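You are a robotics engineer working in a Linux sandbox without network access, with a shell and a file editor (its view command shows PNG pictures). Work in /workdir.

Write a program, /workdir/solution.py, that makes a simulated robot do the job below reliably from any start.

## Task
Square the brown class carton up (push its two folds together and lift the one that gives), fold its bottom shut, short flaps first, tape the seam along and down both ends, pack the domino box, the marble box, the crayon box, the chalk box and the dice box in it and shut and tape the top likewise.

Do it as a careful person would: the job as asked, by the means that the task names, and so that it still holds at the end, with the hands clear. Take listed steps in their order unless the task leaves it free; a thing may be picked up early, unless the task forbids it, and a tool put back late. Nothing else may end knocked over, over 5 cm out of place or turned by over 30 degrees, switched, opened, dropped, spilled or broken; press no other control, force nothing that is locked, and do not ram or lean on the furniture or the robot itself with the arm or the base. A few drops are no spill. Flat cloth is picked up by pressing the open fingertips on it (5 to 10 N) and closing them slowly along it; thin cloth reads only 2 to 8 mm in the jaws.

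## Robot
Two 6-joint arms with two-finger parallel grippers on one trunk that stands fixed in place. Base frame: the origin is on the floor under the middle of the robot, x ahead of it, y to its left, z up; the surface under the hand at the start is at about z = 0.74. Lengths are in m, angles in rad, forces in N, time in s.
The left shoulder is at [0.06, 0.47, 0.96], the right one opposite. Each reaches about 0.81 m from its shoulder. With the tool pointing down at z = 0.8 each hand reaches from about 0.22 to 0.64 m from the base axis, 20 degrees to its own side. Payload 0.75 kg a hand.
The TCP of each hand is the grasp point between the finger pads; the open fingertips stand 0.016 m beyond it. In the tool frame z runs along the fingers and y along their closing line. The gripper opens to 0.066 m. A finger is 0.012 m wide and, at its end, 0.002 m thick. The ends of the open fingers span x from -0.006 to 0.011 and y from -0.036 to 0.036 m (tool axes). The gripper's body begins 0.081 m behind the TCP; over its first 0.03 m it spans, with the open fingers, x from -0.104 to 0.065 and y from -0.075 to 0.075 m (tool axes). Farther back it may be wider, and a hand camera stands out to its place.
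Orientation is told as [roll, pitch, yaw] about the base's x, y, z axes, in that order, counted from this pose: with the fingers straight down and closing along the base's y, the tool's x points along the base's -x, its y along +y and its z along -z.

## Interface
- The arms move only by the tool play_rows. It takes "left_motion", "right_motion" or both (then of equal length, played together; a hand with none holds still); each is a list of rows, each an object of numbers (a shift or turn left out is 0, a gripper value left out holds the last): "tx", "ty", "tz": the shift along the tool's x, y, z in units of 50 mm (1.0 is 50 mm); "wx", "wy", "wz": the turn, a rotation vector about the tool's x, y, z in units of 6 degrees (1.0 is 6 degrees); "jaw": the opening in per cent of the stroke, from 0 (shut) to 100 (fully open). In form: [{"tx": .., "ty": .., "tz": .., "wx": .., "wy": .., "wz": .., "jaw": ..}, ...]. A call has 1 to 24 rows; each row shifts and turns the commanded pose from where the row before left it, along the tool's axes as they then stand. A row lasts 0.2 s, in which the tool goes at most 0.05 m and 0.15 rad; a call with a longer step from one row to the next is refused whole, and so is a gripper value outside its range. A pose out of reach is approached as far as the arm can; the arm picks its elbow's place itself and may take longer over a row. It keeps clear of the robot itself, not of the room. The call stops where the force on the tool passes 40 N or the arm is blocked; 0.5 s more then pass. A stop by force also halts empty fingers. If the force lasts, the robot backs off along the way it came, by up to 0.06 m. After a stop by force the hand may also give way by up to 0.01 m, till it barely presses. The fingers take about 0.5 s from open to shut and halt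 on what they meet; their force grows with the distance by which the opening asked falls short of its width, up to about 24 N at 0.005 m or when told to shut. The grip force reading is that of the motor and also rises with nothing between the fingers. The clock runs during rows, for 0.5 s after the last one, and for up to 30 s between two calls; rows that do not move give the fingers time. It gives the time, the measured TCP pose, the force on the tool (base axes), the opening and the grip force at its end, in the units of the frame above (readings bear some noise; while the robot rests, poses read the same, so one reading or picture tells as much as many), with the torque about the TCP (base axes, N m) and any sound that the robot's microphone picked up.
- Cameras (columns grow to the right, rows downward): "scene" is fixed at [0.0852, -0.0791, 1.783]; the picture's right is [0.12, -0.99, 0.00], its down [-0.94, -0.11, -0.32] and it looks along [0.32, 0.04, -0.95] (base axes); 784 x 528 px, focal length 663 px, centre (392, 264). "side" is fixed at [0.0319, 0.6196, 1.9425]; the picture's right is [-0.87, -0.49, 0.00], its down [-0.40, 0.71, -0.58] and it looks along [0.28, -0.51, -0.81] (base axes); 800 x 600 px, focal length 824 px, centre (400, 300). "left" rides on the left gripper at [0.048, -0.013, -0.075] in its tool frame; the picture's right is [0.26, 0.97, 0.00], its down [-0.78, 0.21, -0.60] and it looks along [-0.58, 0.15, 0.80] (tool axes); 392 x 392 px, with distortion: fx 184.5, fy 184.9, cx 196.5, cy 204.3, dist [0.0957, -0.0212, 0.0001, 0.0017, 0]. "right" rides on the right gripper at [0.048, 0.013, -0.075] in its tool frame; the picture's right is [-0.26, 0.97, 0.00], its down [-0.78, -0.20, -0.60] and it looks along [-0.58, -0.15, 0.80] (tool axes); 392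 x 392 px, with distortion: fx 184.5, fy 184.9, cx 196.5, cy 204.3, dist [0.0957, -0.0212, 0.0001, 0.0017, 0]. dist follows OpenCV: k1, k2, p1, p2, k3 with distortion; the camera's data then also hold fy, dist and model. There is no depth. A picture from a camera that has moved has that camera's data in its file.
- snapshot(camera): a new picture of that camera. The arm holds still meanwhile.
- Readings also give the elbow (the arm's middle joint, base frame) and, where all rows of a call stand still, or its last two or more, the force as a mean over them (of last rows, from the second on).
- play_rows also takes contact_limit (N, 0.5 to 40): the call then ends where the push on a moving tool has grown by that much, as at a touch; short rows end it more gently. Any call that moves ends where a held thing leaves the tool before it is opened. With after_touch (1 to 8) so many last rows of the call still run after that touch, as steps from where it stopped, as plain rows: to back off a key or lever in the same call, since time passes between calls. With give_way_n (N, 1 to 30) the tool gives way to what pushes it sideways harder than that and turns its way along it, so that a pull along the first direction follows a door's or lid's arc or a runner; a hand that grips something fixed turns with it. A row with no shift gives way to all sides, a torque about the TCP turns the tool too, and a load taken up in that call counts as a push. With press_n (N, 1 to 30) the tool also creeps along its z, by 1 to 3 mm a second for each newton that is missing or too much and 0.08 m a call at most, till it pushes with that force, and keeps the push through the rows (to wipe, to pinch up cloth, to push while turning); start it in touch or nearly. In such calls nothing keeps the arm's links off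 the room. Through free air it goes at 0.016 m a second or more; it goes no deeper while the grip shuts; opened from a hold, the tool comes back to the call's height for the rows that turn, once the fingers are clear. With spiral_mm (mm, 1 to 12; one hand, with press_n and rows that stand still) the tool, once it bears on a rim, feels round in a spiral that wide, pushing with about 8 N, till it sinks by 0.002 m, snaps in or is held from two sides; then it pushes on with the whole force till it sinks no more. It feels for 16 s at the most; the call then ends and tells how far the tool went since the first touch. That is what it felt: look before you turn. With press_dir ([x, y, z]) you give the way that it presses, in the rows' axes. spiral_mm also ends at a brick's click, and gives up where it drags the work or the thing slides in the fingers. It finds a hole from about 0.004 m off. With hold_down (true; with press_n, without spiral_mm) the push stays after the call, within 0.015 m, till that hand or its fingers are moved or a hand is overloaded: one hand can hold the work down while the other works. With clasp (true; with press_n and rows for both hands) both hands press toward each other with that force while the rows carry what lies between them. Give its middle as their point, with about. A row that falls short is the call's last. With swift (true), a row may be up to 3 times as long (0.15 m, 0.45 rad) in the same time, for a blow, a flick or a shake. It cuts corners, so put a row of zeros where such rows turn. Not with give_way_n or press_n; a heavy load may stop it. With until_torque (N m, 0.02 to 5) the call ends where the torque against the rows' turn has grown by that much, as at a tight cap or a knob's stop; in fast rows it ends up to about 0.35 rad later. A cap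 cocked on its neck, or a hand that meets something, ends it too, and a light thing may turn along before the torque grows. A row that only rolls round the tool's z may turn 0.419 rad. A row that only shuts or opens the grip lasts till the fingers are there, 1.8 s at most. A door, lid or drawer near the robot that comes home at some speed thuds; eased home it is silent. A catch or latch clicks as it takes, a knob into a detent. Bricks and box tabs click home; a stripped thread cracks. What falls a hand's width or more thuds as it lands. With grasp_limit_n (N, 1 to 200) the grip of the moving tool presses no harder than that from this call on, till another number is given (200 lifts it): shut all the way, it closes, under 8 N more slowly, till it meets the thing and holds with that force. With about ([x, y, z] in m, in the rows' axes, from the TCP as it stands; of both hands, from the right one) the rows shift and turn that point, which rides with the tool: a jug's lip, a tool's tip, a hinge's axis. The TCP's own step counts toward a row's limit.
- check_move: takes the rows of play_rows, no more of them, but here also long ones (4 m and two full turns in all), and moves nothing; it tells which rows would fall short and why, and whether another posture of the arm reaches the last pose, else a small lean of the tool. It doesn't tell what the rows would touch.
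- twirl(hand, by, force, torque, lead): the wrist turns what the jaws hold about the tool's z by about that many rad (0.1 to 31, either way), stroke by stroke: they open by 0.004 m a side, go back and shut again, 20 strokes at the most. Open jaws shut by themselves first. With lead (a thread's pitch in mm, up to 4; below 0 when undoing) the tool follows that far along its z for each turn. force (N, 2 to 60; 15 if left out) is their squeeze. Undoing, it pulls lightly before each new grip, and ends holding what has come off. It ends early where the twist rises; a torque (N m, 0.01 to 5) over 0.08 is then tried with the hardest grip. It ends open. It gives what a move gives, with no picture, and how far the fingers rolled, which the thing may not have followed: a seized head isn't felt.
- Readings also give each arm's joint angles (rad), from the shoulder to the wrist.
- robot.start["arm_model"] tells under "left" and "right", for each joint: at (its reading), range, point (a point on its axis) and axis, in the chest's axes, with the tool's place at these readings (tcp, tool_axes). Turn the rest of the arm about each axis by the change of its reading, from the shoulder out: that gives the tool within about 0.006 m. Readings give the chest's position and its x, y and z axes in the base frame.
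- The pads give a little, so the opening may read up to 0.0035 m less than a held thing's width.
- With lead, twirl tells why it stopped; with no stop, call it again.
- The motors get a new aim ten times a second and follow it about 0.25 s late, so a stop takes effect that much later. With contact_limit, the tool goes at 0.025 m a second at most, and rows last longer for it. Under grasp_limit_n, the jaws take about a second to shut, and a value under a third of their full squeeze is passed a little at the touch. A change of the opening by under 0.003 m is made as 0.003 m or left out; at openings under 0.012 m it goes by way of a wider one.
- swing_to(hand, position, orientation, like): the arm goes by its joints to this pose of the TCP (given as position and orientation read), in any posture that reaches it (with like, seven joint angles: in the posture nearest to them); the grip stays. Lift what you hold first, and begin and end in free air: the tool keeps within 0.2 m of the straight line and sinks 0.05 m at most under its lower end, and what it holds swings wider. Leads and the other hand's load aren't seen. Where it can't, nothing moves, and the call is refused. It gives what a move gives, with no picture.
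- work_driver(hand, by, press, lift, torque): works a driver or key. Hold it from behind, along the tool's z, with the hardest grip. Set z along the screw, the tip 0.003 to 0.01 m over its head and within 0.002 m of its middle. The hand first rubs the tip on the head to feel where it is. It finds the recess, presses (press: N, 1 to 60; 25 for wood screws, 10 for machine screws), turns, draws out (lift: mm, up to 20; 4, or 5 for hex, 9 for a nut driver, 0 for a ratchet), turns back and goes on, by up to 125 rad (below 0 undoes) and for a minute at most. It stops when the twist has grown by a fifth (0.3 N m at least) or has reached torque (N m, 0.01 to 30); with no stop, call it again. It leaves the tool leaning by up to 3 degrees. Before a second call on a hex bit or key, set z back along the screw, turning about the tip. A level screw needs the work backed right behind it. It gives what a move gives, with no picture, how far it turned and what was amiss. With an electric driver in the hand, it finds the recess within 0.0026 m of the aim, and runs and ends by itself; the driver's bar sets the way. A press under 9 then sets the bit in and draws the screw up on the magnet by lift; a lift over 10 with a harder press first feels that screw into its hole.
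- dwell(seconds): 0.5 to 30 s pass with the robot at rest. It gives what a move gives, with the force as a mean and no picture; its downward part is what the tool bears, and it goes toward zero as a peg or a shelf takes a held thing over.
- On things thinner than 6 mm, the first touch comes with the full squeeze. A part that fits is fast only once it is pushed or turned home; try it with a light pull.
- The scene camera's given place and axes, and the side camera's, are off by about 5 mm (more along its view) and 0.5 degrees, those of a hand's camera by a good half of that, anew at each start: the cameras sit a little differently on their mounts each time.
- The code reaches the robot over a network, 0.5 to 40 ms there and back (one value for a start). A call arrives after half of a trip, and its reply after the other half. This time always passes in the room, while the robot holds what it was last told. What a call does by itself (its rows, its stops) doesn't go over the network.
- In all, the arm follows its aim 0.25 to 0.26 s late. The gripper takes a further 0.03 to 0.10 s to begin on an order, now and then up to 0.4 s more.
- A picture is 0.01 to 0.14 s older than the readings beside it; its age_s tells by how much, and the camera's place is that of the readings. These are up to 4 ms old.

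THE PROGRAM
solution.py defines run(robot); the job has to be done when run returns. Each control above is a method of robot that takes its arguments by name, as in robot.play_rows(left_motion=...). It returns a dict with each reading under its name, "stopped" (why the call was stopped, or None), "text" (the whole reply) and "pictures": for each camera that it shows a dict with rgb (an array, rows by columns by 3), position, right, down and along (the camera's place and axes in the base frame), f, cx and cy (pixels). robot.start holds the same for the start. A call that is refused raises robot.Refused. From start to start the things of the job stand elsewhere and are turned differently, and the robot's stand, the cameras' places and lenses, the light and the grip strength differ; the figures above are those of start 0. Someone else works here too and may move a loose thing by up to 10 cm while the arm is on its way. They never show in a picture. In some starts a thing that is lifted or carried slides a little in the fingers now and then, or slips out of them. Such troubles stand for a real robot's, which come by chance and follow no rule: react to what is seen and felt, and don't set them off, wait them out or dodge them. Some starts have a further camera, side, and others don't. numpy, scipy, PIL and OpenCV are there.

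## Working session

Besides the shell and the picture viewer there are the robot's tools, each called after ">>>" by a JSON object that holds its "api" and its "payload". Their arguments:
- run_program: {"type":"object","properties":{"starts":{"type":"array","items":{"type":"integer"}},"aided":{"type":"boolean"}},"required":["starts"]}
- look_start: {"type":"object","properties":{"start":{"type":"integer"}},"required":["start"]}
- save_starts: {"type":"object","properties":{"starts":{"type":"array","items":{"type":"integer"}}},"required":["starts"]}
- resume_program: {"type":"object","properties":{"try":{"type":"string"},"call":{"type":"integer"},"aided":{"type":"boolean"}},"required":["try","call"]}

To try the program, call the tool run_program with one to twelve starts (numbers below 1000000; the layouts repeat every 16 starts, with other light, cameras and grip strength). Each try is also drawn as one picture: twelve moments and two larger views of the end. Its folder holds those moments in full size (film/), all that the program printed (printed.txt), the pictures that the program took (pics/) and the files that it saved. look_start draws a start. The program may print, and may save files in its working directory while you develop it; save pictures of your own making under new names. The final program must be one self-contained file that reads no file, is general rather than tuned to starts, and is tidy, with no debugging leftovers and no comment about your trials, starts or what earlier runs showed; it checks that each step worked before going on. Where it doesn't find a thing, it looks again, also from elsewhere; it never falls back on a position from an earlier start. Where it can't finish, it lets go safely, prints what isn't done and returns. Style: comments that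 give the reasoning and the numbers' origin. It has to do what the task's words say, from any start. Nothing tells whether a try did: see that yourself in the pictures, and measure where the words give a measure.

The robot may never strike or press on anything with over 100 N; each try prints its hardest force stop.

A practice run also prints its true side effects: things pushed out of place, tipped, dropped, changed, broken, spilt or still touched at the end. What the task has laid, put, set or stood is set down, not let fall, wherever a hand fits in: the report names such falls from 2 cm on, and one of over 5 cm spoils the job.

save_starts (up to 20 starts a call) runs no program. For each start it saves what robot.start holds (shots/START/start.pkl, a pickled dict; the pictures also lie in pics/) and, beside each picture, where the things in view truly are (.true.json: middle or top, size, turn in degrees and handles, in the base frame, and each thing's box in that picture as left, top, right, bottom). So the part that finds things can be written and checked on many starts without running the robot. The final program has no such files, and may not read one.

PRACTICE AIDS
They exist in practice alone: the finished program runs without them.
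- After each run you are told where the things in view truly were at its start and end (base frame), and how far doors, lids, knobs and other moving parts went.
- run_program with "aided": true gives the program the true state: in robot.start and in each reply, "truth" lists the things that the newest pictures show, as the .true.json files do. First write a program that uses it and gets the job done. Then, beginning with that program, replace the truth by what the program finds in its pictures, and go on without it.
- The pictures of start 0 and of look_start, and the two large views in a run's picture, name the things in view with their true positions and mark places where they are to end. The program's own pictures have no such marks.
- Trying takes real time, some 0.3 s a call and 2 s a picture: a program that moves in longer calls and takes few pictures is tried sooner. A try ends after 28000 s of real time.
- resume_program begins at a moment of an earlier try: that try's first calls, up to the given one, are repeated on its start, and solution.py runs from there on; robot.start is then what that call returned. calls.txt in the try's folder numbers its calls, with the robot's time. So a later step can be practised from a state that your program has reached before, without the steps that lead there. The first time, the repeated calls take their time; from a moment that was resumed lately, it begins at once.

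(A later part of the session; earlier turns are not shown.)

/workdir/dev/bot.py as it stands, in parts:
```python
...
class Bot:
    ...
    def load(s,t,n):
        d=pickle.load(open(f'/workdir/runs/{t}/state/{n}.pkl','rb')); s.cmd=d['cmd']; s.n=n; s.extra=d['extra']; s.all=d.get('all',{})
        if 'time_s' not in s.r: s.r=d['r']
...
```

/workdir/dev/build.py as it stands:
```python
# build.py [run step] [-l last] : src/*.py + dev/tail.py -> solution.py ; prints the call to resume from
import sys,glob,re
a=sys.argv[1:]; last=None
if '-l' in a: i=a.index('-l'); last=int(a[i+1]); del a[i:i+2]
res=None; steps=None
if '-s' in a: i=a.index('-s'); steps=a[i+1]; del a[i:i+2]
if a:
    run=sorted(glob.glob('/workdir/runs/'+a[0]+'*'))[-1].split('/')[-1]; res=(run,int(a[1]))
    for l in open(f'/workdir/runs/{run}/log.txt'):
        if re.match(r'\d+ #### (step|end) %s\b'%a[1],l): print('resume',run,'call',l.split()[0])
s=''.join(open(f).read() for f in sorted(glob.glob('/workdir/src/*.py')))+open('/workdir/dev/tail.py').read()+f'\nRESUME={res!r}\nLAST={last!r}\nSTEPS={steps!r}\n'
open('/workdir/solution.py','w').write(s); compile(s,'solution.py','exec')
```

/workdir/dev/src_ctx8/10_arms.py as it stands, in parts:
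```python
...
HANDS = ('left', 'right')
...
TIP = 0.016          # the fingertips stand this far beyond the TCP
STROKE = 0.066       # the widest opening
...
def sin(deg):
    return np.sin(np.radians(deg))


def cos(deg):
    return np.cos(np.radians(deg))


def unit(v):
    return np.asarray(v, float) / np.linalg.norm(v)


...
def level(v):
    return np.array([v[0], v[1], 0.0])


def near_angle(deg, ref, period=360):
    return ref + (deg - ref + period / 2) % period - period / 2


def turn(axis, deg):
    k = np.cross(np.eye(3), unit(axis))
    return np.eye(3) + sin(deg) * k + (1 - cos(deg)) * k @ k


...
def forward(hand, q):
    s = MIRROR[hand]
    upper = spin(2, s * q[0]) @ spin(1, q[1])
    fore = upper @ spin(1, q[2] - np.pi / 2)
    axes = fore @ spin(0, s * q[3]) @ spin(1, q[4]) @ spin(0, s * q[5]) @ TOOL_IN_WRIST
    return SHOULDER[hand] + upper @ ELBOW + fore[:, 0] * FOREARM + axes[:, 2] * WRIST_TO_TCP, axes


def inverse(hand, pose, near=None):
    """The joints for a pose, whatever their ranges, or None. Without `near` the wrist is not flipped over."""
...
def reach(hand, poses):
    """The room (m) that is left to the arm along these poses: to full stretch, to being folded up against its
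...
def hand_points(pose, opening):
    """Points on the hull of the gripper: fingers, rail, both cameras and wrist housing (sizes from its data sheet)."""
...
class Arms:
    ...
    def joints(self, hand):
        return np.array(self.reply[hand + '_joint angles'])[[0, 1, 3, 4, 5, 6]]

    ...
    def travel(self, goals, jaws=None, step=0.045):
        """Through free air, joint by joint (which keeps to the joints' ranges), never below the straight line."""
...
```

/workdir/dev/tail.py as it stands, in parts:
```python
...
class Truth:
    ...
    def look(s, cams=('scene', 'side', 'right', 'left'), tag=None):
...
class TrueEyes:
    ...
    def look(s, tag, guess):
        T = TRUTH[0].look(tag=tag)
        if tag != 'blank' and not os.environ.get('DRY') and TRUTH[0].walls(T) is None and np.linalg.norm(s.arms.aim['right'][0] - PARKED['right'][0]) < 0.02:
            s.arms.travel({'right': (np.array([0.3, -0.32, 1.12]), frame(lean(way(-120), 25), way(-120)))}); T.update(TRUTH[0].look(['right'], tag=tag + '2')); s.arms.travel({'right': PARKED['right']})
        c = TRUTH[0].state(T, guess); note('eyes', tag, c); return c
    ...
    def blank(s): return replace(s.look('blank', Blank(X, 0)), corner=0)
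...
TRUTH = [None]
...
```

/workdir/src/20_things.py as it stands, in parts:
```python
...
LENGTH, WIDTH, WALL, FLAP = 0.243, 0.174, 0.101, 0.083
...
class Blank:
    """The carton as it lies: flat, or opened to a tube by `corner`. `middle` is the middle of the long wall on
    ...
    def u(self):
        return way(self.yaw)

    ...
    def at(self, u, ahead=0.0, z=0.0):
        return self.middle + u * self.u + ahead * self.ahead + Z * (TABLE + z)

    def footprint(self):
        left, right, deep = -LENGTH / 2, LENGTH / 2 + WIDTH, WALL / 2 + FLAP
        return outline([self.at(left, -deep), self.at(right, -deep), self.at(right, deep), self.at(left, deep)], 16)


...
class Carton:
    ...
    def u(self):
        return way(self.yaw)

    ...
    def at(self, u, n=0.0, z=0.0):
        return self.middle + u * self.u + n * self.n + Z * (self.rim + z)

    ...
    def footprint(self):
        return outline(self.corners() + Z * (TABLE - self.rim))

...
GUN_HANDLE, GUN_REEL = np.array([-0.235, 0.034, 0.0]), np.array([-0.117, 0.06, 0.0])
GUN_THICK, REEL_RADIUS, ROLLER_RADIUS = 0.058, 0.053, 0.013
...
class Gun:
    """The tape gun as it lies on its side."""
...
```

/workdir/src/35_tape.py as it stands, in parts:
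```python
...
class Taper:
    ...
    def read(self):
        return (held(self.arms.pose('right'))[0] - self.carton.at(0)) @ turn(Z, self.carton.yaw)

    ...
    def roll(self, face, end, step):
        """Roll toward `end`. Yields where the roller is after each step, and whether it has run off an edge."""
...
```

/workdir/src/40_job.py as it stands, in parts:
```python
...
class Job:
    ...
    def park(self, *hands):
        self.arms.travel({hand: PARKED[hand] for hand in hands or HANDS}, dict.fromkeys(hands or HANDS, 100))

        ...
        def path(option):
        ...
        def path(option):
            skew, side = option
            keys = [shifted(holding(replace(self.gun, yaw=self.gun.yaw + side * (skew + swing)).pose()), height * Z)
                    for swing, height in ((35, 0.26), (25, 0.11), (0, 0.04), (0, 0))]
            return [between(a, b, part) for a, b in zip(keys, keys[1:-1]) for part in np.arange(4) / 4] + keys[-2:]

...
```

View /workdir/v/m.png

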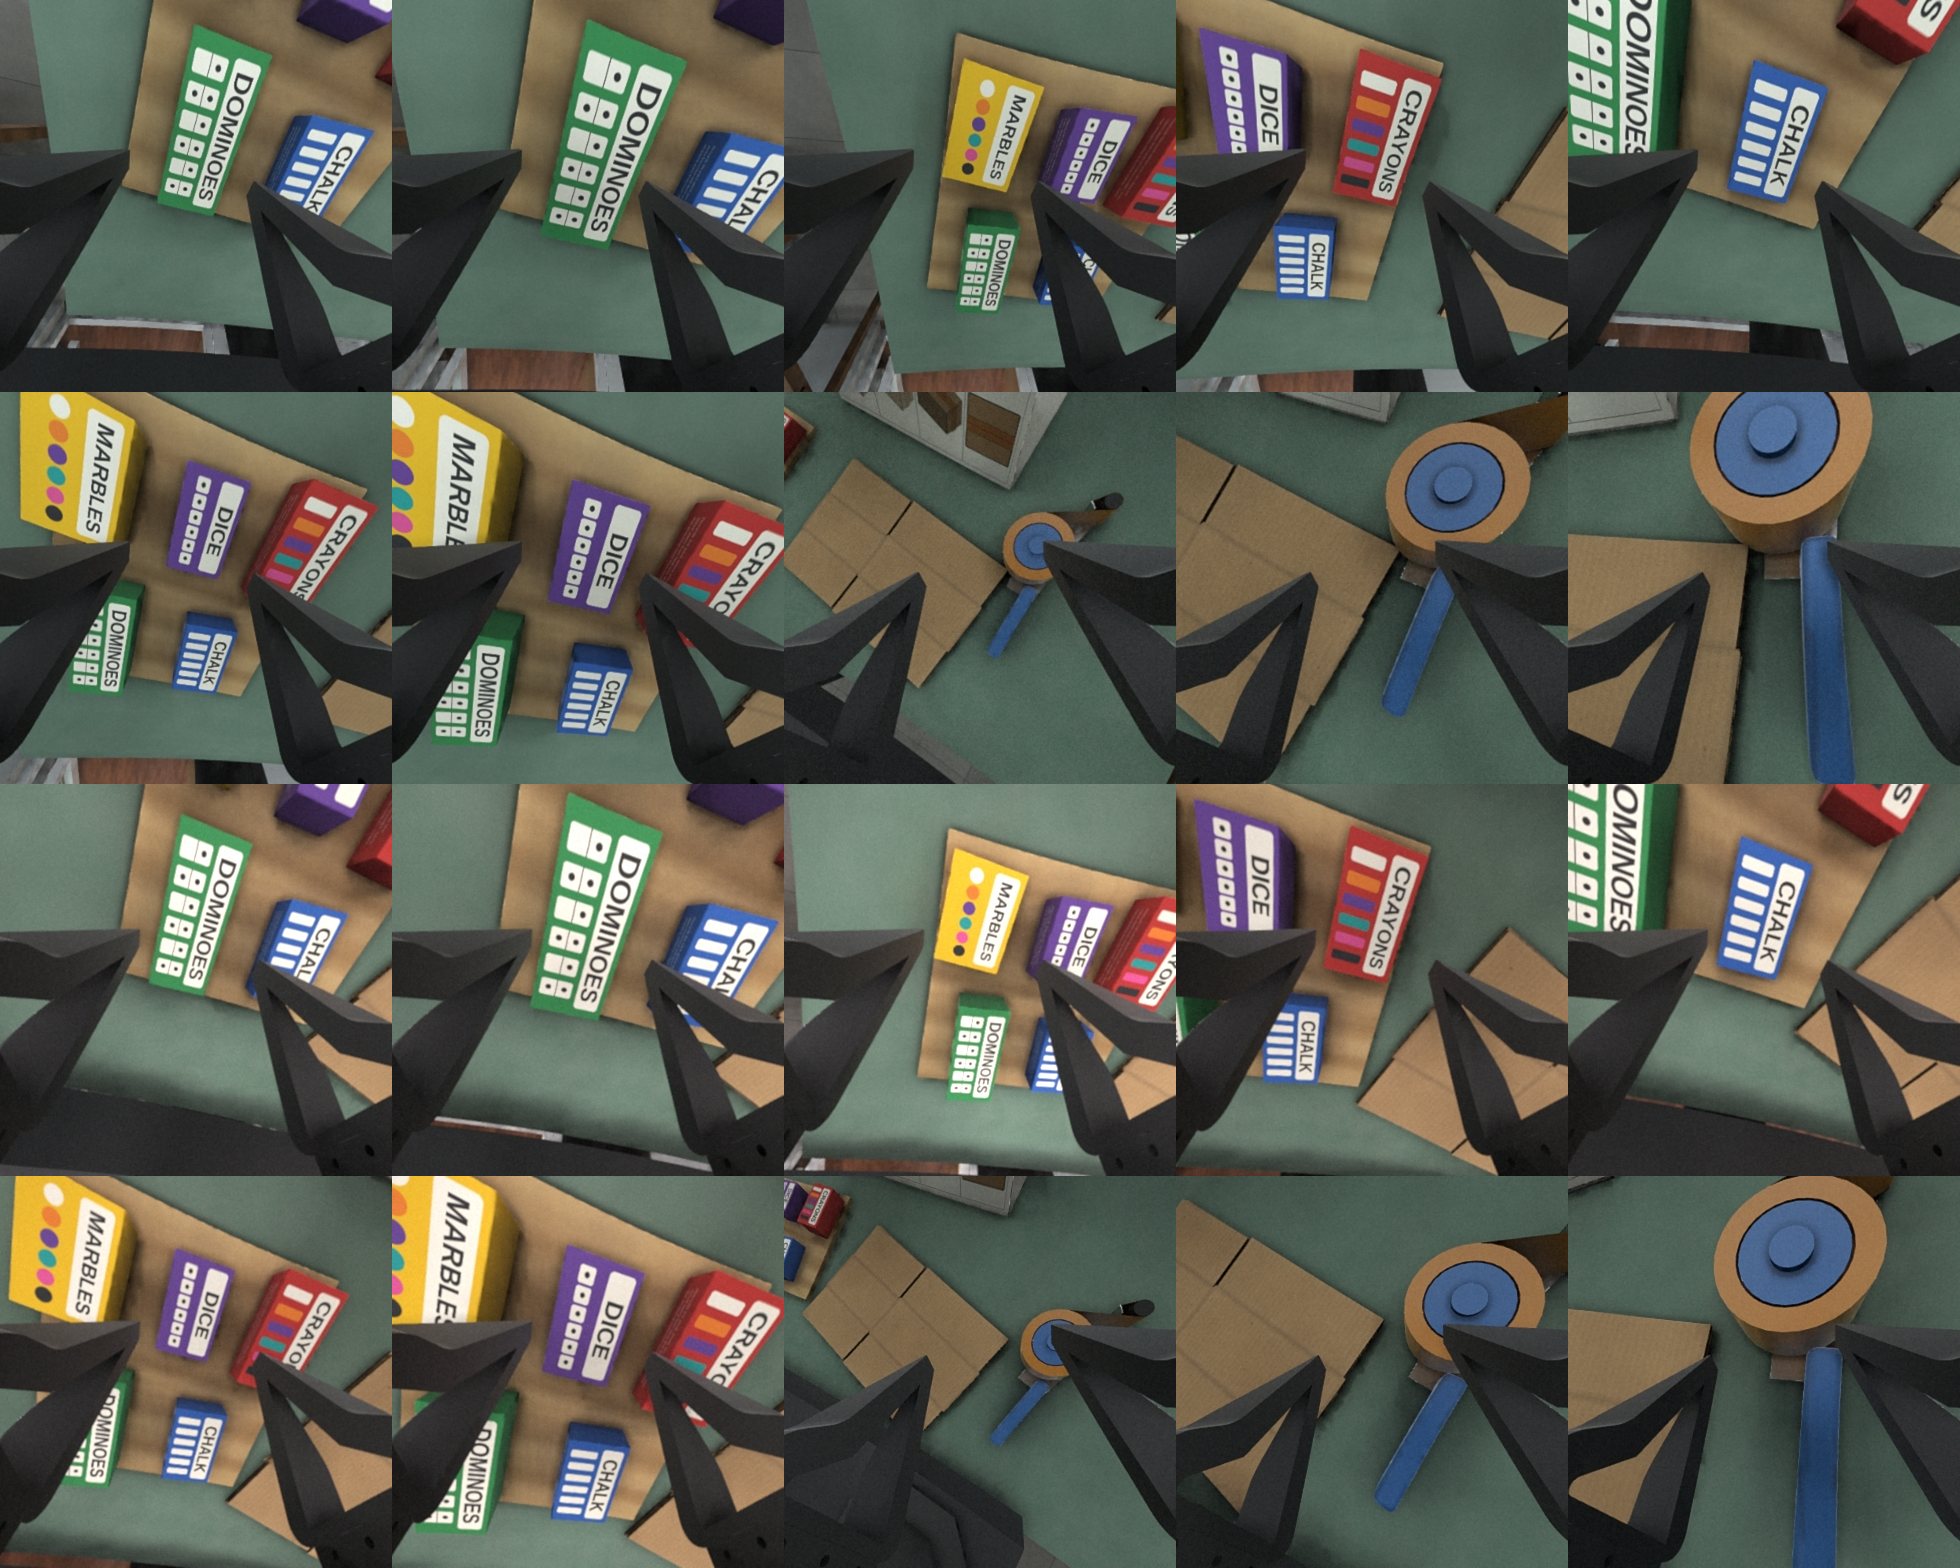

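```bash
cd /workdir && cat > dev/vis0.py <<'EOF'
import numpy as np, cv2, glob, json, pickle, os, itertools
from scipy.spatial.transform import Rotation
from scipy.optimize import least_squares
np.set_printoptions(precision=3, suppress=True, linewidth=200)
G={'__name__':'sol'}
exec(''.join(open(f).read() for f in sorted(glob.glob('/workdir/src/[0-3]*.py'))),G); globals().update({k:v for k,v in G.items() if not k.startswith('__')})
class Cam:
    def __init__(s,p):
        s.p=np.array(p['position']); R=np.column_stack([p['right'],p['down'],p['along']]); u,_,vt=np.linalg.svd(R); s.R=u@vt
        s.f=np.array([p['f'],p.get('fy',p['f'])]); s.c=np.array([p['cx'],p['cy']]); s.d=np.array(p.get('dist',np.zeros(5)),float)
    def proj(s,P,p=None,R=None):
        q=(P-(s.p if p is None else p))@(s.R if R is None else R); x=q[:,:2]/np.maximum(q[:,2:],0.01); r=np.minimum((x**2).sum(1,keepdims=True),2.5); k1,k2,p1,p2,k3=s.d
        xy=x[:,:1]*x[:,1:]
        return (x*(1+k1*r+k2*r*r)+np.hstack([2*p1*xy+p2*(r+2*x[:,:1]**2),p1*(r+2*x[:,1:]**2)+2*p2*xy]))*s.f+s.c
    def und(s,px):
        K=np.array([[s.f[0],0,s.c[0]],[0,s.f[1],s.c[1]],[0,0,1]]); return cv2.undistortPointsIter(np.asarray(px,float).reshape(-1,1,2),K,s.d,None,None,(3,20,1e-6)).reshape(-1,2)
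def corners(t):
    s=np.array(t['size']); return np.array(t['centre'])+np.array(list(itertools.product((-.5,.5),repeat=3)))*s@turn(Z,t['yaw']).T
def run_looks(run):
    out=[]; pics=sorted(glob.glob(run+'/pics/*.json'),key=lambda f:int(os.path.basename(f).split('_')[0])); meta=[(f,json.load(open(f))) for f in pics if 'true' not in f]
    for f in sorted(glob.glob(run+'/looks/*.pkl'),key=lambda f:int(os.path.basename(f)[:-4])):
        d=pickle.load(open(f,'rb'))
        for c,p in d['pictures'].items():
            m=[g for g,j in meta if g.endswith(c+'.json') and np.allclose(j['position'],p['position'],atol=1e-6) and j.get('age_s')==p.get('age_s')]
            if m: p['file']=m[0][:-5]+'.png'
        out.append(d)
    return out
EOF
cat > dev/col0.py <<'EOF'
from vis0 import *
# colours of things across starts and cameras
rows={}
for s in range(16):
    st=pickle.load(open(f'/workdir/shots/{s}/start.pkl','rb'))
    for cam,p in st['pictures'].items():
        f=glob.glob(f'/workdir/shots/{s}/**/*{cam}.true.json',recursive=True)
        T=json.load(open(f[0])); T=T if isinstance(T,list) else T.get('things',T)
        if cam in('left','right'): continue
        C=Cam(p); hsv=cv2.cvtColor(p['rgb'],cv2.COLOR_RGB2HSV_FULL).astype(float)*[360/256,1/255,1/255]
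        for t in T:
            if t['name'].endswith(' box') or t['name'] in('brown class carton',):
                m=np.zeros(hsv.shape[:2],np.uint8); cv2.fillConvexPoly(m,cv2.convexHull(C.proj(corners(t)).round().astype(np.int32)),1)
                v=hsv[m>0]; v=v[v[:,2]>0.2]
                if len(v)<50: continue
                if t['name'].endswith('box'):
                    h0=dict(domino=135,marble=48,crayon=358,chalk=215,dice=270)[t['name'].split()[0]]
                    v[:,0]=near_angle(v[:,0],h0); v=v[abs(v[:,0]-h0)<(14 if h0==48 else 25)]
                    if len(v)<30: continue
                    v=v[v[:,1]>np.percentile(v[:,1],60)]
                rows.setdefault(t['name'],[]).append(np.median(v,0))
        px=C.proj(np.array([[x,y,0.74] for x in np.arange(.25,.6,.02) for y in np.arange(-.7,.6,.02)])).round().astype(int); px=px[(px>=0).all(1)&(px<hsv.shape[1::-1]).all(1)]
        v=hsv[px[:,1],px[:,0]]; v=v[(v[:,0]>70)&(v[:,0]<200)&(v[:,2]>.2)]; rows.setdefault('table',[]).append(np.median(v,0))
for k,v in rows.items(): print(k,len(v),np.min(v,0),np.median(v,0),np.max(v,0))
EOF
cd dev && python3 col0.py; ls ../shots/0 ../shots/0/pics; ls ../shots | wc -l
```

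```text
brown class carton 24 [29.531  0.353  0.4  ] [32.344  0.412  0.522] [36.562  0.463  0.639]
domino box 32 [126.562   0.3     0.224] [136.406   0.508   0.369] [143.438   0.575   0.498]
marble box 32 [41.484  0.722  0.263] [45.     0.784  0.441] [47.812  0.843  0.902]
crayon box 32 [358.594   0.606   0.243] [361.406   0.682   0.529] [367.031   0.729   0.675]
chalk box 32 [217.969   0.412   0.271] [219.375   0.625   0.457] [222.188   0.698   0.631]
dice box 32 [255.938   0.365   0.227] [264.375   0.49    0.44 ] [272.812   0.537   0.553]
table 32 [112.5     0.153   0.298] [146.953   0.18    0.386] [167.344   0.231   0.459]
../shots/0:
pics
start.pkl

../shots/0/pics:
000_left.json
000_left.png
000_left.true.json
000_right.json
000_right.png
000_right.true.json
000_scene.json
000_scene.png
000_scene.true.json
000_side.json
000_side.png
000_side.true.json
16
```

```bash
cd /workdir/dev && cat > cal0.py <<'EOF'
from vis0 import *
HUE=dict(domino=(136,22,.36),marble=(48,8,.62),crayon=(0,14,.5),chalk=(218,14,.42),dice=(266,18,.36))
def contour(rgb,name):
    hsv=cv2.cvtColor(rgb,cv2.COLOR_RGB2HSV_FULL).astype(float)*[360/256,1/255,1/255]
    h,w,s=HUE[name]; m=((abs(near_angle(hsv[...,0]-h,0))<w)&(hsv[...,1]>s)&(hsv[...,2]>.13)).astype(np.uint8)
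    m=cv2.morphologyEx(m,cv2.MORPH_OPEN,np.ones((2,2))) if 0 else m
    cs,_=cv2.findContours(m,cv2.RETR_EXTERNAL,cv2.CHAIN_APPROX_NONE)
    if not cs: return None
    c=max(cs,key=cv2.contourArea)
    if cv2.contourArea(c)<300: return None
    hull=cv2.convexHull(c); c=c[:,0]
    dark=cv2.dilate(((hsv[...,2]<.3)&(hsv[...,1]<.25)).astype(np.uint8),np.ones((7,7)))
    keep=[(3<x<388 and 3<y<388 and not dark[y,x] and cv2.pointPolygonTest(hull,(float(x),float(y)),True)<1.5) for x,y in c]
    return c[keep][::2].astype(float)
def sdist(poly,pts):
    h=poly[cv2.convexHull(poly.astype(np.float32),returnPoints=False)[:,0]]; e=np.roll(h,-1,0)-h; n=np.column_stack([e[:,1],-e[:,0]])/np.linalg.norm(e,axis=1)[:,None]
    return ((pts[:,None]-h)*n).sum(2).max(1)
OUT={}
for s in (8,14,5,1):
    L=run_looks(f'/workdir/runs/092_start{s}'); T={}
    for d in L: T.update(d['truth'])
    for d in L:
        p=d['pictures'].get('left')
        if not p or d['tag']=='park': continue
        rgb=cv2.imread(p['file'])[...,::-1].copy(); C=Cam(p); obs={n:contour(rgb,n) for n in HUE if n+' box' in d['truth']}; obs={n:C.und(o) for n,o in obs.items() if o is not None and len(o)>10}
        tcp,ax=d['poses']['left']
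        def pose(v): Q=Rotation.from_rotvec(v[3:]).as_matrix(); return tcp+v[:3]+Q@(C.p-tcp),Q@C.R
        def res(v):
            P,R=pose(v); r=[v[:3]/0.1,v[3:]/.5]
            for n,o in obs.items():
                q=(corners(T[n+' box'])-P)@R; r.append(sdist(q[:,:2]/q[:,2:],o)*184+.5)
            return np.concatenate(r)
        f=least_squares(res,np.zeros(6),loss='soft_l1',f_scale=3,x_scale=[.01]*3+[.05]*3); f=least_squares(res,f.x,loss='cauchy',f_scale=1,x_scale=[.01]*3+[.05]*3)
        print(s,d['tag'],len(obs),'dp',(f.x[:3]*1000).round(1),'rot',np.degrees(f.x[3:]).round(1),'mad %.2f'%np.median(abs(f.fun)),'q',inverse('left',(tcp,ax)).round(2))
        OUT.setdefault(s,[]).append((d['poses']['left'],f.x,len(obs),(C.p,C.R)))
pickle.dump(OUT,open('cal0.pkl','wb'))
EOF
python3 cal0.py
```

```text
8 domino 2 dp [ 0.8  4.1 -2.7] rot [0.  1.7 1.9] mad 0.23 q [ 0.59  0.3   1.95 -0.21  0.67 -2.49]
8 domino 2 dp [ 0.8  4.8 -2.6] rot [0.1 1.2 2. ] mad 0.21 q [ 0.58  0.39  1.94 -0.22  0.59 -2.48]
8 marble 4 dp [ 2.1  2.5 -4.9] rot [-1.   3.5  1. ] mad 0.52 q [ 0.41  0.61  1.41 -0.08  0.88 -2.9 ]
8 crayon 4 dp [ 1.8  4.3 -2.5] rot [-0.1  2.4  0.6] mad 0.47 q [ 0.71  0.87  0.94 -0.15  1.1  -2.55]
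8 chalk 3 dp [  7.6   4.  -22.6] rot [-4.5  2.6  1.3] mad 0.45 q [ 0.81  0.45  1.72 -0.25  0.78 -2.22]
8 dice 5 dp [ 1.1  3.4 -2.1] rot [0.1 2.2 1.3] mad 0.51 q [ 0.59  0.71  1.24 -0.15  0.98 -2.59]
8 dice 5 dp [ 2.1  3.5 -3.6] rot [-0.   2.9  1.4] mad 0.52 q [ 0.57  0.79  1.21 -0.15  0.91 -2.6 ]
14 domino 4 dp [-2.4 -3.4  4.9] rot [-1.2 -0.4  2. ] mad 0.47 q [ 0.83  0.28  1.98 -0.31  0.75 -1.99]
14 domino 2 dp [-5.3 -4.4  3.3] rot [-0.9 -2.6  2.3] mad 0.28 q [ 0.82  0.37  1.98 -0.34  0.67 -1.97]
14 marble 5 dp [-2.2 -2.6  3.6] rot [-0.7 -1.4  2. ] mad 0.57 q [ 0.55  0.47  1.65 -0.18  0.81 -2.5 ]
14 crayon 3 dp [-3.2 -5.3  2. ] rot [ 0.6 -1.8  2.4] mad 0.29 q [ 0.82  0.89  0.92 -0.21  1.18 -2.25]
14 chalk 3 dp [-1.1 -1.4  4.6] rot [-3.1  0.4  2. ] mad 0.40 q [ 0.98  0.51  1.61 -0.29  0.91 -1.85]
14 dice 5 dp [-3.1 -3.6  3.7] rot [-0.6 -1.8  2.3] mad 0.44 q [ 0.71  0.64  1.36 -0.22  0.96 -2.23]
14 dice 5 dp [-18.7 -11.5  15.8] rot [  9.8 -12.3   3.2] mad 3.83 q [ 0.7   0.72  1.34 -0.23  0.91 -2.24]
5 domino 4 dp [1.3 1.2 2.9] rot [-1.5  0.7  1.9] mad 0.30 q [ 0.85  0.54  1.53 -0.3   1.01 -1.7 ]
5 domino 2 dp [-1.5  0.5  0. ] rot [-1.  -1.1  2. ] mad 0.24 q [ 0.83  0.61  1.53 -0.31  0.94 -1.69]
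5 marble 5 dp [ 1.3  2.  -2.4] rot [-2.4  0.3  1.9] mad 0.53 q [ 0.58  0.64  1.34 -0.25  1.01 -2.13]
5 crayon 3 dp [ 0.3  1.6 -0.2] rot [-2.   0.2  1.2] mad 0.35 q [ 0.83  0.92  1.03 -0.67  0.83 -1.51]
5 chalk 3 dp [2.3 2.8 0.6] rot [-3.2  1.2  1.9] mad 0.54 q [ 0.91  0.92  0.86 -0.26  1.32 -1.69]
5 dice 5 dp [ 0.5  0.7 -0.1] rot [-1.5 -0.4  1.8] mad 0.52 q [ 0.75  0.86  1.01 -0.45  1.13 -1.81]
5 dice 5 dp [ 0.6  0.5 -0.7] rot [-1.6 -0.2  1.7] mad 0.49 q [ 0.73  0.93  0.99 -0.45  1.07 -1.81]
1 domino 4 dp [-6.9 -3.5 12.2] rot [2.5 5.2 1.8] mad 2.00 q [ 0.64  0.86  1.1  -0.18  0.59  0.29]
1 domino 2 dp [-5.6  0.1  2.4] rot [-1.2  1.3  0.3] mad 0.42 q [ 0.64  0.98  0.96 -0.17  0.61  0.27]
1 marble 4 dp [-4.8 -0.6  0.8] rot [ 0.2 -0.9 -0.4] mad 0.54 q [ 0.68  0.64  1.34 -0.03  0.9   0.1 ]
1 crayon 4 dp [ 4.1 -1.4  3.1] rot [ 1.1  1.3 -0.1] mad 0.53 q [0.34 0.67 1.34 0.08 0.88 2.88]
1 chalk 3 dp [-0.6 -0.6 -0.2] rot [-0.1  0.1  0. ] mad 2.76 q [ 0.47  0.86  1.13 -0.03  0.54  0.05]
1 dice 5 dp [-3.8 -0.5  3.1] rot [ 0.2 -0.3 -0.1] mad 0.48 q [ 0.53  0.64  1.37 -0.01  0.87  0.04]
1 dice 5 dp [-4.  -3.8  3.5] rot [ 3.5 -0.7  0.6] mad 0.43 q [ 0.53  0.73  1.32 -0.01  0.82  0.04]
```

```bash
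cd /workdir/dev && cat > gun0.py <<'EOF'
from vis0 import *
ims=[]
for s in (8,14,5,1):
    L=run_looks(f'/workdir/runs/092_start{s}'); row=[]
    for d in L:
        p=d['pictures'].get('right')
        if not p or 'blue tape gun' not in d['truth']: continue
        t=d['truth']['blue tape gun']; im=cv2.imread(p['file']); C=Cam(p); g=Gun(np.array(t['handles'][0]),t['yaw']); ro,A=g.pose()
        def draw(P,c): cv2.polylines(im,[(C.proj(np.array(P))*16).astype(np.int32)],True,c,1,cv2.LINE_AA,4)
        draw([ro+A@(GUN_REEL+(REEL_RADIUS*cos(a),REEL_RADIUS*sin(a),GUN_THICK/2)) for a in range(0,360,10)],(0,0,255))
        draw([ro+A@(GUN_HANDLE+(a*.055,b*.011,0.015)) for a,b in((-1,-1),(1,-1),(1,1),(-1,1))],(0,255,255))
        draw([ro+A@((ROLLER_RADIUS*cos(a),ROLLER_RADIUS*sin(a),GUN_THICK/2)) for a in range(0,360,30)],(0,0,255))
        if 'brown class carton' in d['truth']:
            c=d['truth']['brown class carton']; b=Blank(level(c['centre']),c['yaw']); draw(b.footprint().reshape(16,4,3).transpose(1,0,2)[:,::-1].reshape(-1,3),(255,0,255))
        tcp,ax=d['poses']['right']
        for sg in(-1,1): draw([tcp+ax@(x,sg*.033,TIP) for x in(-.006,.006)],(255,255,0))
        row.append(im)
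    print(s,t, inverse('right',(tcp,ax)).round(2), tcp)
    ims.append(np.hstack(row[-4:]))
cv2.imwrite('../v/m.png',np.vstack(ims))
EOF
python3 gun0.py
```

```text
8 {'name': 'blue tape gun', 'centre': [0.532, -0.502, 0.769], 'size': [0.307, 0.125, 0.058], 'yaw': -3.0, 'tilt': 0, 'foot_top_z': [0.74, 0.798], 'handles': [[0.438, -0.514, 0.769]]} [-0.16  0.33  2.39  2.81  0.4   0.19] [ 0.477 -0.513  0.812]
14 {'name': 'blue tape gun', 'centre': [0.407, -0.535, 0.769], 'size': [0.307, 0.125, 0.058], 'yaw': -13.0, 'tilt': 0, 'foot_top_z': [0.74, 0.798], 'handles': [[0.312, -0.53, 0.769]]} [-0.37  0.16  2.81  2.71  0.66  0.11] [ 0.351 -0.529  0.812]
5 {'name': 'blue tape gun', 'centre': [0.489, -0.669, 0.769], 'size': [0.307, 0.125, 0.058], 'yaw': 13.0, 'tilt': 0, 'foot_top_z': [0.74, 0.798], 'handles': [[0.402, -0.707, 0.769]]} [-0.83  0.47  2.09  1.43  0.68  0.87] [ 0.44  -0.697  0.81 ]
1 {'name': 'blue tape gun', 'centre': [0.556, -0.557, 0.769], 'size': [0.307, 0.125, 0.058], 'yaw': 17.0, 'tilt': 0, 'foot_top_z': [0.74, 0.798], 'handles': [[0.471, -0.6, 0.769]]} [-0.48  0.46  2.1   1.67  0.54  0.85] [ 0.509 -0.588  0.811]
```

View /workdir/v/m.png

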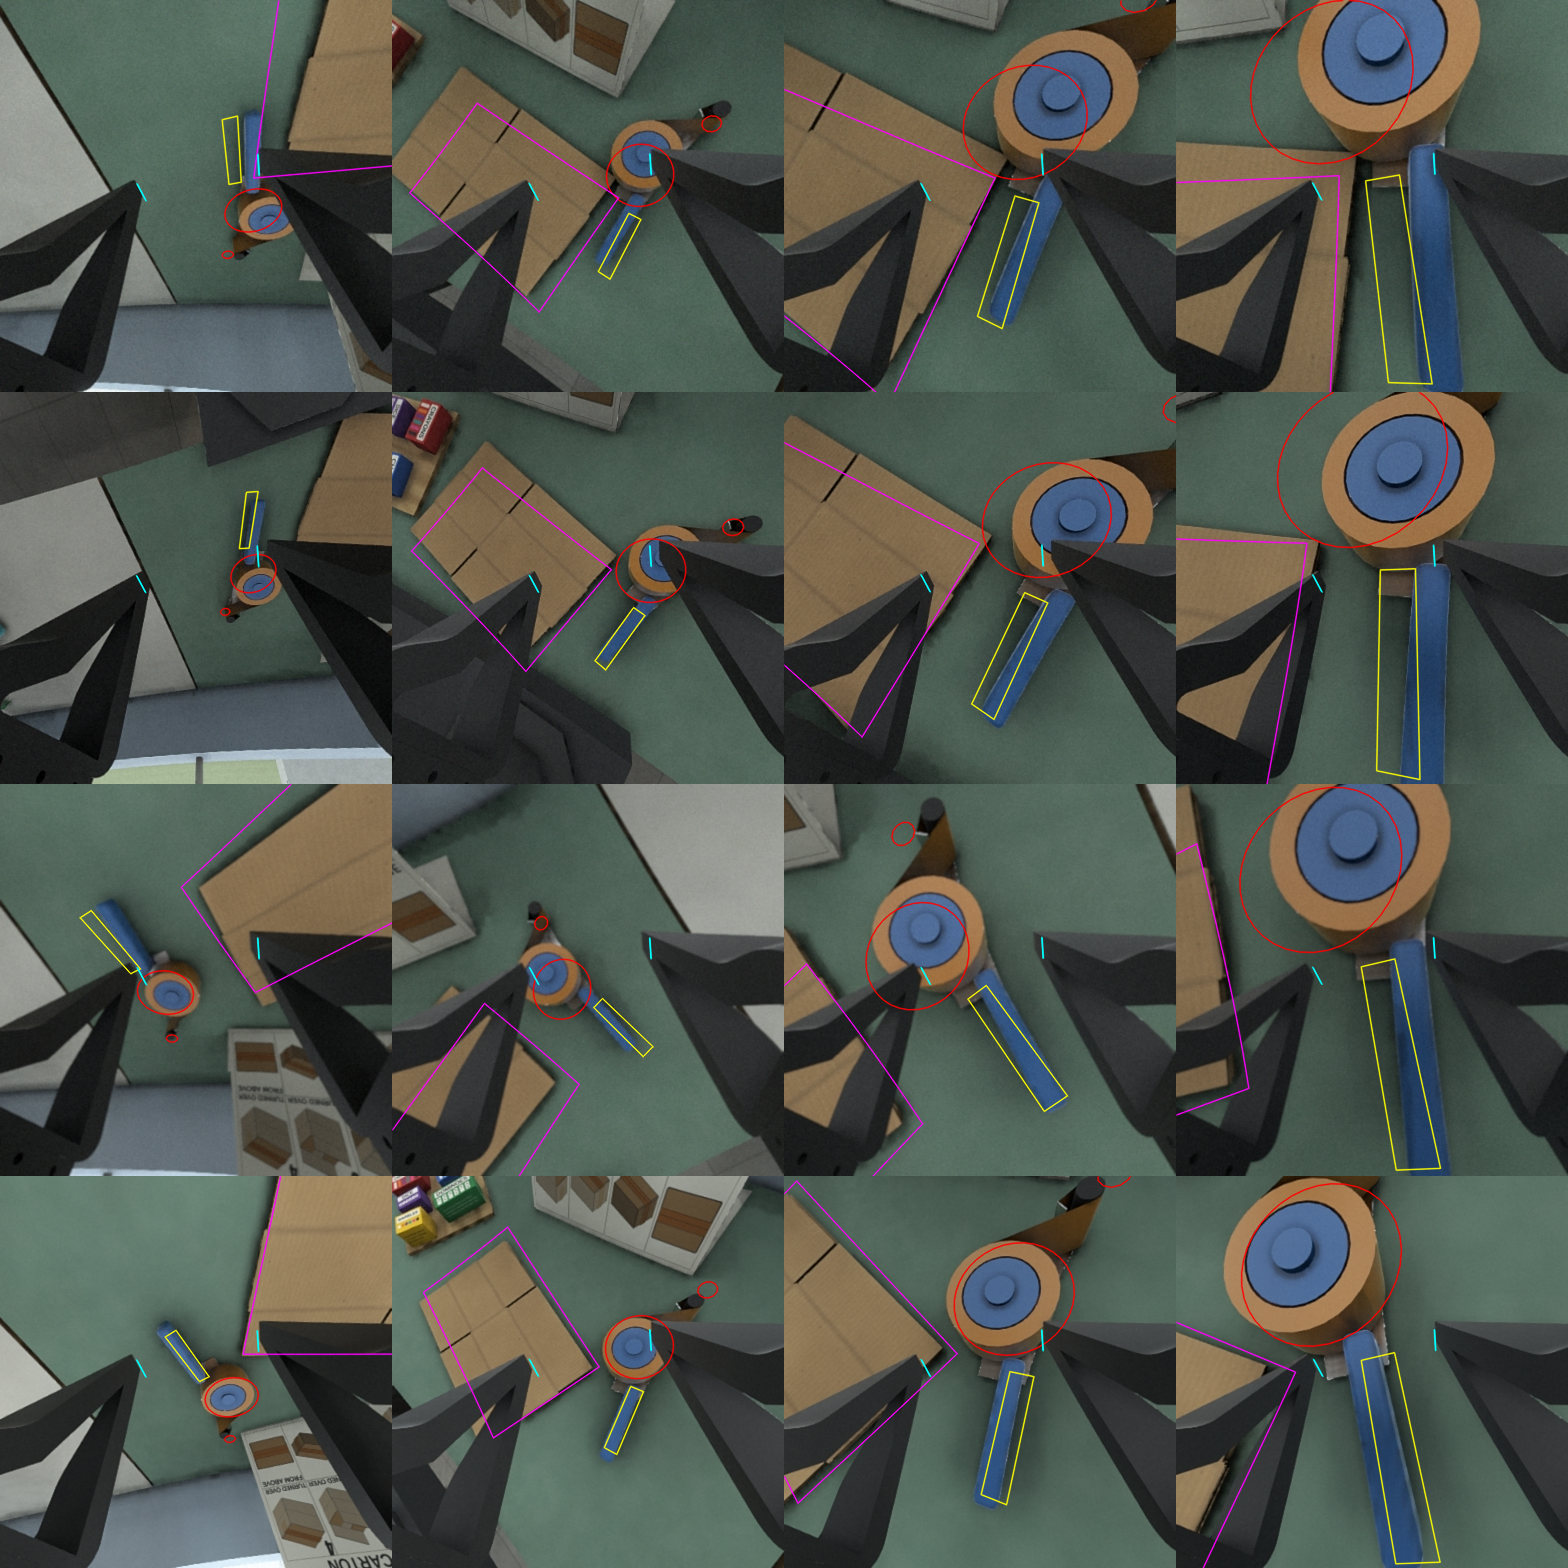

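```bash
cd /workdir && cat >> dev/tail.py <<'EOF'

def exp_cal(j, count=16):
    a = j.arms; b = j.eyes.blank(); target = b.at(WIDTH / 2); rng = np.random.default_rng(1)
    for h in HANDS:
        s = 1 if h == 'left' else -1; look = unit(np.array([-0.58, 0.15 * s, 0.8]) + [0.15, 0, 0]); cands = []
        while len(cands) < 400:
            R = Rotation.random(random_state=rng).as_matrix()
            if (R @ look)[2] > -0.72 or R[2, 2] > -0.1: continue
            p = target - R @ look * rng.uniform(0.3, 0.42) - R @ (0.048, -0.013 * s, -0.075), R
            if reach(h, [p]) > 0.015 and hand_points(p, STROKE)[:, 2].min() > 0.88 and hand_points(p, STROKE)[:, 0].max() < 0.6 and p[0][0] > 0.25: cands.append(inverse(h, p))
        cands = np.array(cands); chosen = [cands[0]]
        while len(chosen) < count: chosen.append(cands[np.argmax(np.min([np.linalg.norm((cands - c) * [2, 2, 2, 1, 1.5, 0.6], axis=1) for c in chosen], axis=0))])
        q = a.joints(h)
        while chosen:
            q = chosen.pop(int(np.argmin([np.abs(c - q).max() for c in chosen]))); a.travel({h: forward(h, q)}); TRUTH[0].look([h], tag='cal')
        j.park(h)
EOF
python3 dev/build.py -s "j.survey();exp_cal(j)"
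```

```text
(no output)
```

>>> {"api": "run_program", "payload": {"starts": [8,14,5], "aided": true}}

```text
start 8: the program ran to its end; ended at 144 s after 79 calls; force stops 0; side effects: none; picture: runs/093_start8/film.png
truly, at the start (base frame, m): brown class carton middle [0.438, -0.16, 0.742], turned -100.0 degrees; domino box middle [0.448, 0.252, 0.767], turned 175.0 degrees; brown class carton inside top [0.394, -0.152, 0.828], turned -100.0 degrees; marble box middle [0.583, 0.259, 0.768], turned 168.0 degrees; crayon box middle [0.556, 0.091, 0.763], turned 170.0 degrees; chalk box middle [0.434, 0.153, 0.762], turned 177.0 degrees; dice box middle [0.567, 0.176, 0.765], turned 174.0 degrees; brown class carton left bottom flap middle [0.355, -0.11, 0.749], turned to 0.0 degrees (shut 90.0, open 0.0); brown class carton front bottom flap middle [0.345, -0.144, 0.742], turned to 0.0 degrees (shut 90.0, open 0.0); brown class carton left wall middle [0.444, -0.125, 0.749], turned to 2.0 degrees (shut 90.0, open 0.0); brown class carton back bottom flap middle [0.316, -0.311, 0.752], turned to 0.0 degrees (shut 90.0, open 0.0); brown class carton left top flap middle [0.533, -0.141, 0.749], turned to 0.0 degrees (shut 90.0, open 0.0); brown class carton front top flap middle [0.53, -0.176, 0.742], turned to 0.0 degrees (shut 90.0, open 0.0); brown class carton back wall middle [0.409, -0.327, 0.752], turned to 178.0 degrees (shut 90.0, open 0.0); brown class carton right bottom flap middle [0.314, -0.347, 0.745], turned to -0.0 degrees (shut 90.0, open 0.0); brown class carton right wall middle [0.403, -0.362, 0.745], turned to 2.0 degrees (shut 90.0, open 0.0)
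truly, at the end (base frame, m): brown class carton middle [0.438, -0.16, 0.742], turned -100.0 degrees; domino box middle [0.448, 0.252, 0.767], turned 175.0 degrees; brown class carton inside top [0.394, -0.152, 0.828], turned -100.0 degrees; marble box middle [0.583, 0.259, 0.768], turned 168.0 degrees; crayon box middle [0.556, 0.091, 0.763], turned 170.0 degrees; chalk box middle [0.434, 0.153, 0.762], turned 177.0 degrees; dice box middle [0.567, 0.176, 0.765], turned 174.0 degrees
truly, parts that move: brown class carton left bottom flap turns from 90 (shut) to 0 (open) degrees: 0 at the start, 0 to 0 on the way, 0 at the end; brown class carton front bottom flap turns from 90 (shut) to 0 (open) degrees: 0 at the start, 0 to 0 on the way, 0 at the end; brown class carton left wall turns from 90 (shut) to 0 (open) degrees: 2 at the start, 2 to 2 on the way, 2 at the end; brown class carton back bottom flap turns from 90 (shut) to 0 (open) degrees: 0 at the start, 0 to 0 on the way, 0 at the end; brown class carton left top flap turns from 90 (shut) to 0 (open) degrees: 0 at the start, 0 to 0 on the way, 0 at the end; brown class carton front top flap turns from 90 (shut) to 0 (open) degrees: 0 at the start, 0 to 0 on the way, 0 at the end; brown class carton back wall turns from 90 (shut) to 0 (open) degrees: 178 at the start, 178 to 178 on the way, 178 at the end; brown class carton right bottom flap turns from 90 (shut) to 0 (open) degrees: -0 at the start, -0 to -0 on the way, -0 at the end

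start 14: the program ran to its end; ended at 146 s after 77 calls; force stops 0; side effects: none; picture: runs/093_start14/film.png
truly, at the start (base frame, m): brown class carton middle [0.386, -0.141, 0.742], turned -107.0 degrees; domino box middle [0.382, 0.201, 0.767], turned -174.0 degrees; brown class carton inside top [0.344, -0.128, 0.828], turned -107.0 degrees; marble box middle [0.513, 0.234, 0.768], turned 179.0 degrees; crayon box middle [0.52, 0.064, 0.763], turned -179.0 degrees; chalk box middle [0.388, 0.101, 0.762], turned -172.0 degrees; dice box middle [0.513, 0.15, 0.765], turned -175.0 degrees; brown class carton front top flap middle [0.476, -0.168, 0.742], turned to 0.0 degrees (shut 90.0, open 0.0); brown class carton left top flap middle [0.482, -0.134, 0.749], turned to 0.0 degrees (shut 90.0, open 0.0); brown class carton left wall middle [0.396, -0.107, 0.749], turned to 2.0 degrees (shut 90.0, open 0.0); brown class carton back top flap middle [0.426, -0.331, 0.752], turned to 0.0 degrees (shut 90.0, open 0.0); brown class carton back wall middle [0.336, -0.303, 0.752], turned to 178.0 degrees (shut 90.0, open 0.0); brown class carton front bottom flap middle [0.296, -0.113, 0.742], turned to 0.0 degrees (shut 90.0, open 0.0); brown class carton left bottom flap middle [0.311, -0.081, 0.749], turned to 0.0 degrees (shut 90.0, open 0.0); goods board middle [0.448, 0.144, 0.744], turned 93.0 degrees; brown class carton back bottom flap middle [0.246, -0.275, 0.752], turned to 0.0 degrees (shut 90.0, open 0.0)
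truly, at the end (base frame, m): domino box middle [0.382, 0.201, 0.767], turned -174.0 degrees; brown class carton inside top [0.344, -0.128, 0.828], turned -107.0 degrees; marble box middle [0.513, 0.234, 0.768], turned 179.0 degrees; crayon box middle [0.52, 0.064, 0.763], turned -179.0 degrees; chalk box middle [0.388, 0.101, 0.762], turned -172.0 degrees; dice box middle [0.513, 0.15, 0.765], turned -175.0 degrees; blue tape gun middle [0.407, -0.535, 0.769], turned -13.0 degrees
truly, parts that move: brown class carton front top flap turns from 90 (shut) to 0 (open) degrees: 0 at the start, 0 to 0 on the way, 0 at the end; brown class carton left top flap turns from 90 (shut) to 0 (open) degrees: 0 at the start, 0 to 0 on the way, 0 at the end; brown class carton left wall turns from 90 (shut) to 0 (open) degrees: 2 at the start, 2 to 2 on the way, 2 at the end; brown class carton back top flap turns from 90 (shut) to 0 (open) degrees: 0 at the start, 0 to 0 on the way, 0 at the end; brown class carton back wall turns from 90 (shut) to 0 (open) degrees: 178 at the start, 178 to 178 on the way, 178 at the end; brown class carton front bottom flap turns from 90 (shut) to 0 (open) degrees: 0 at the start, 0 to 0 on the way, 0 at the end; brown class carton left bottom flap turns from 90 (shut) to 0 (open) degrees: 0 at the start, 0 to 0 on the way, 0 at the end; brown class carton back bottom flap turns from 90 (shut) to 0 (open) degrees: 0 at the start, 0 to 0 on the way, 0 at the end

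start 5: the program ran to its end; ended at 145 s after 80 calls; force stops 0; side effects: none; picture: runs/093_start5/film.png
truly, at the start (base frame, m): brown class carton middle [0.368, -0.253, 0.742], turned -68.0 degrees; domino box middle [0.436, 0.147, 0.767], turned -155.0 degrees; brown class carton inside top [0.327, -0.27, 0.828], turned -68.0 degrees; marble box middle [0.549, 0.22, 0.768], turned -162.0 degrees; crayon box middle [0.61, 0.061, 0.763], turned -160.0 degrees; chalk box middle [0.473, 0.054, 0.762], turned -153.0 degrees; dice box middle [0.576, 0.14, 0.765], turned -156.0 degrees; brown class carton left wall middle [0.355, -0.221, 0.749], turned to 2.0 degrees (shut 90.0, open 0.0); brown class carton left bottom flap middle [0.272, -0.255, 0.749], turned to 0.0 degrees (shut 90.0, open 0.0); brown class carton left top flap middle [0.438, -0.187, 0.749], turned to 0.0 degrees (shut 90.0, open 0.0); brown class carton front bottom flap middle [0.281, -0.289, 0.742], turned to 0.0 degrees (shut 90.0, open 0.0); brown class carton front top flap middle [0.455, -0.218, 0.742], turned to 0.0 degrees (shut 90.0, open 0.0); brown class carton back wall middle [0.432, -0.411, 0.752], turned to 178.0 degrees (shut 90.0, open 0.0); brown class carton back bottom flap middle [0.345, -0.446, 0.752], turned to 0.0 degrees (shut 90.0, open 0.0); brown class carton back top flap middle [0.519, -0.375, 0.752], turned to 0.0 degrees (shut 90.0, open 0.0)
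truly, at the end (base frame, m): brown class carton middle [0.368, -0.253, 0.742], turned -68.0 degrees; domino box middle [0.436, 0.147, 0.767], turned -155.0 degrees; brown class carton inside top [0.327, -0.27, 0.828], turned -68.0 degrees; marble box middle [0.549, 0.22, 0.768], turned -162.0 degrees; crayon box middle [0.61, 0.061, 0.763], turned -160.0 degrees; chalk box middle [0.473, 0.054, 0.762], turned -153.0 degrees; dice box middle [0.576, 0.14, 0.765], turned -156.0 degrees; brown class carton back bottom flap middle [0.345, -0.446, 0.752], turned to 0.0 degrees (shut 90.0, open 0.0)
truly, parts that move: brown class carton left wall turns from 90 (shut) to 0 (open) degrees: 2 at the start, 2 to 2 on the way, 2 at the end; brown class carton left bottom flap turns from 90 (shut) to 0 (open) degrees: 0 at the start, 0 to 0 on the way, 0 at the end; brown class carton left top flap turns from 90 (shut) to 0 (open) degrees: 0 at the start, 0 to 0 on the way, 0 at the end; brown class carton front bottom flap turns from 90 (shut) to 0 (open) degrees: 0 at the start, 0 to 0 on the way, 0 at the end; brown class carton front top flap turns from 90 (shut) to 0 (open) degrees: 0 at the start, 0 to 0 on the way, 0 at the end; brown class carton back wall turns from 90 (shut) to 0 (open) degrees: 178 at the start, 178 to 178 on the way, 178 at the end; brown class carton back bottom flap turns from 90 (shut) to 0 (open) degrees: 0 at the start, 0 to 0 on the way, 0 at the end; brown class carton back top flap turns from 90 (shut) to 0 (open) degrees: 0 at the start, 0 to 0 on the way, 0 at the end
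```

```bash
cd /workdir && ls runs | tail -4 && cd dev && cat > cal1.py <<'EOF'
from vis0 import *
L=run_looks('/workdir/runs/093_start8'); T={}
for d in L: T.update(d['truth'])
c=T['brown class carton']; b=Blank(level(c['centre']),c['yaw']); ims=[]
for d in L:
    if d['tag']!='cal': continue
    (h,p),=d['pictures'].items(); im=cv2.imread(p['file']); C=Cam(p)
    for P in b.footprint(): cv2.circle(im,tuple(C.proj(P[None])[0].round().astype(int).tolist()),1,(255,0,255),-1)
    ims.append(cv2.resize(im,(294,294),interpolation=cv2.INTER_AREA))
ims=ims[2:14:2]+ims[18:30:2]
cv2.imwrite('../v/m.png',np.vstack([np.hstack(ims[i:i+4]) for i in (0,4,8)]))
EOF
python3 cal1.py
```

```text
092_start8
093_start14
093_start5
093_start8
```

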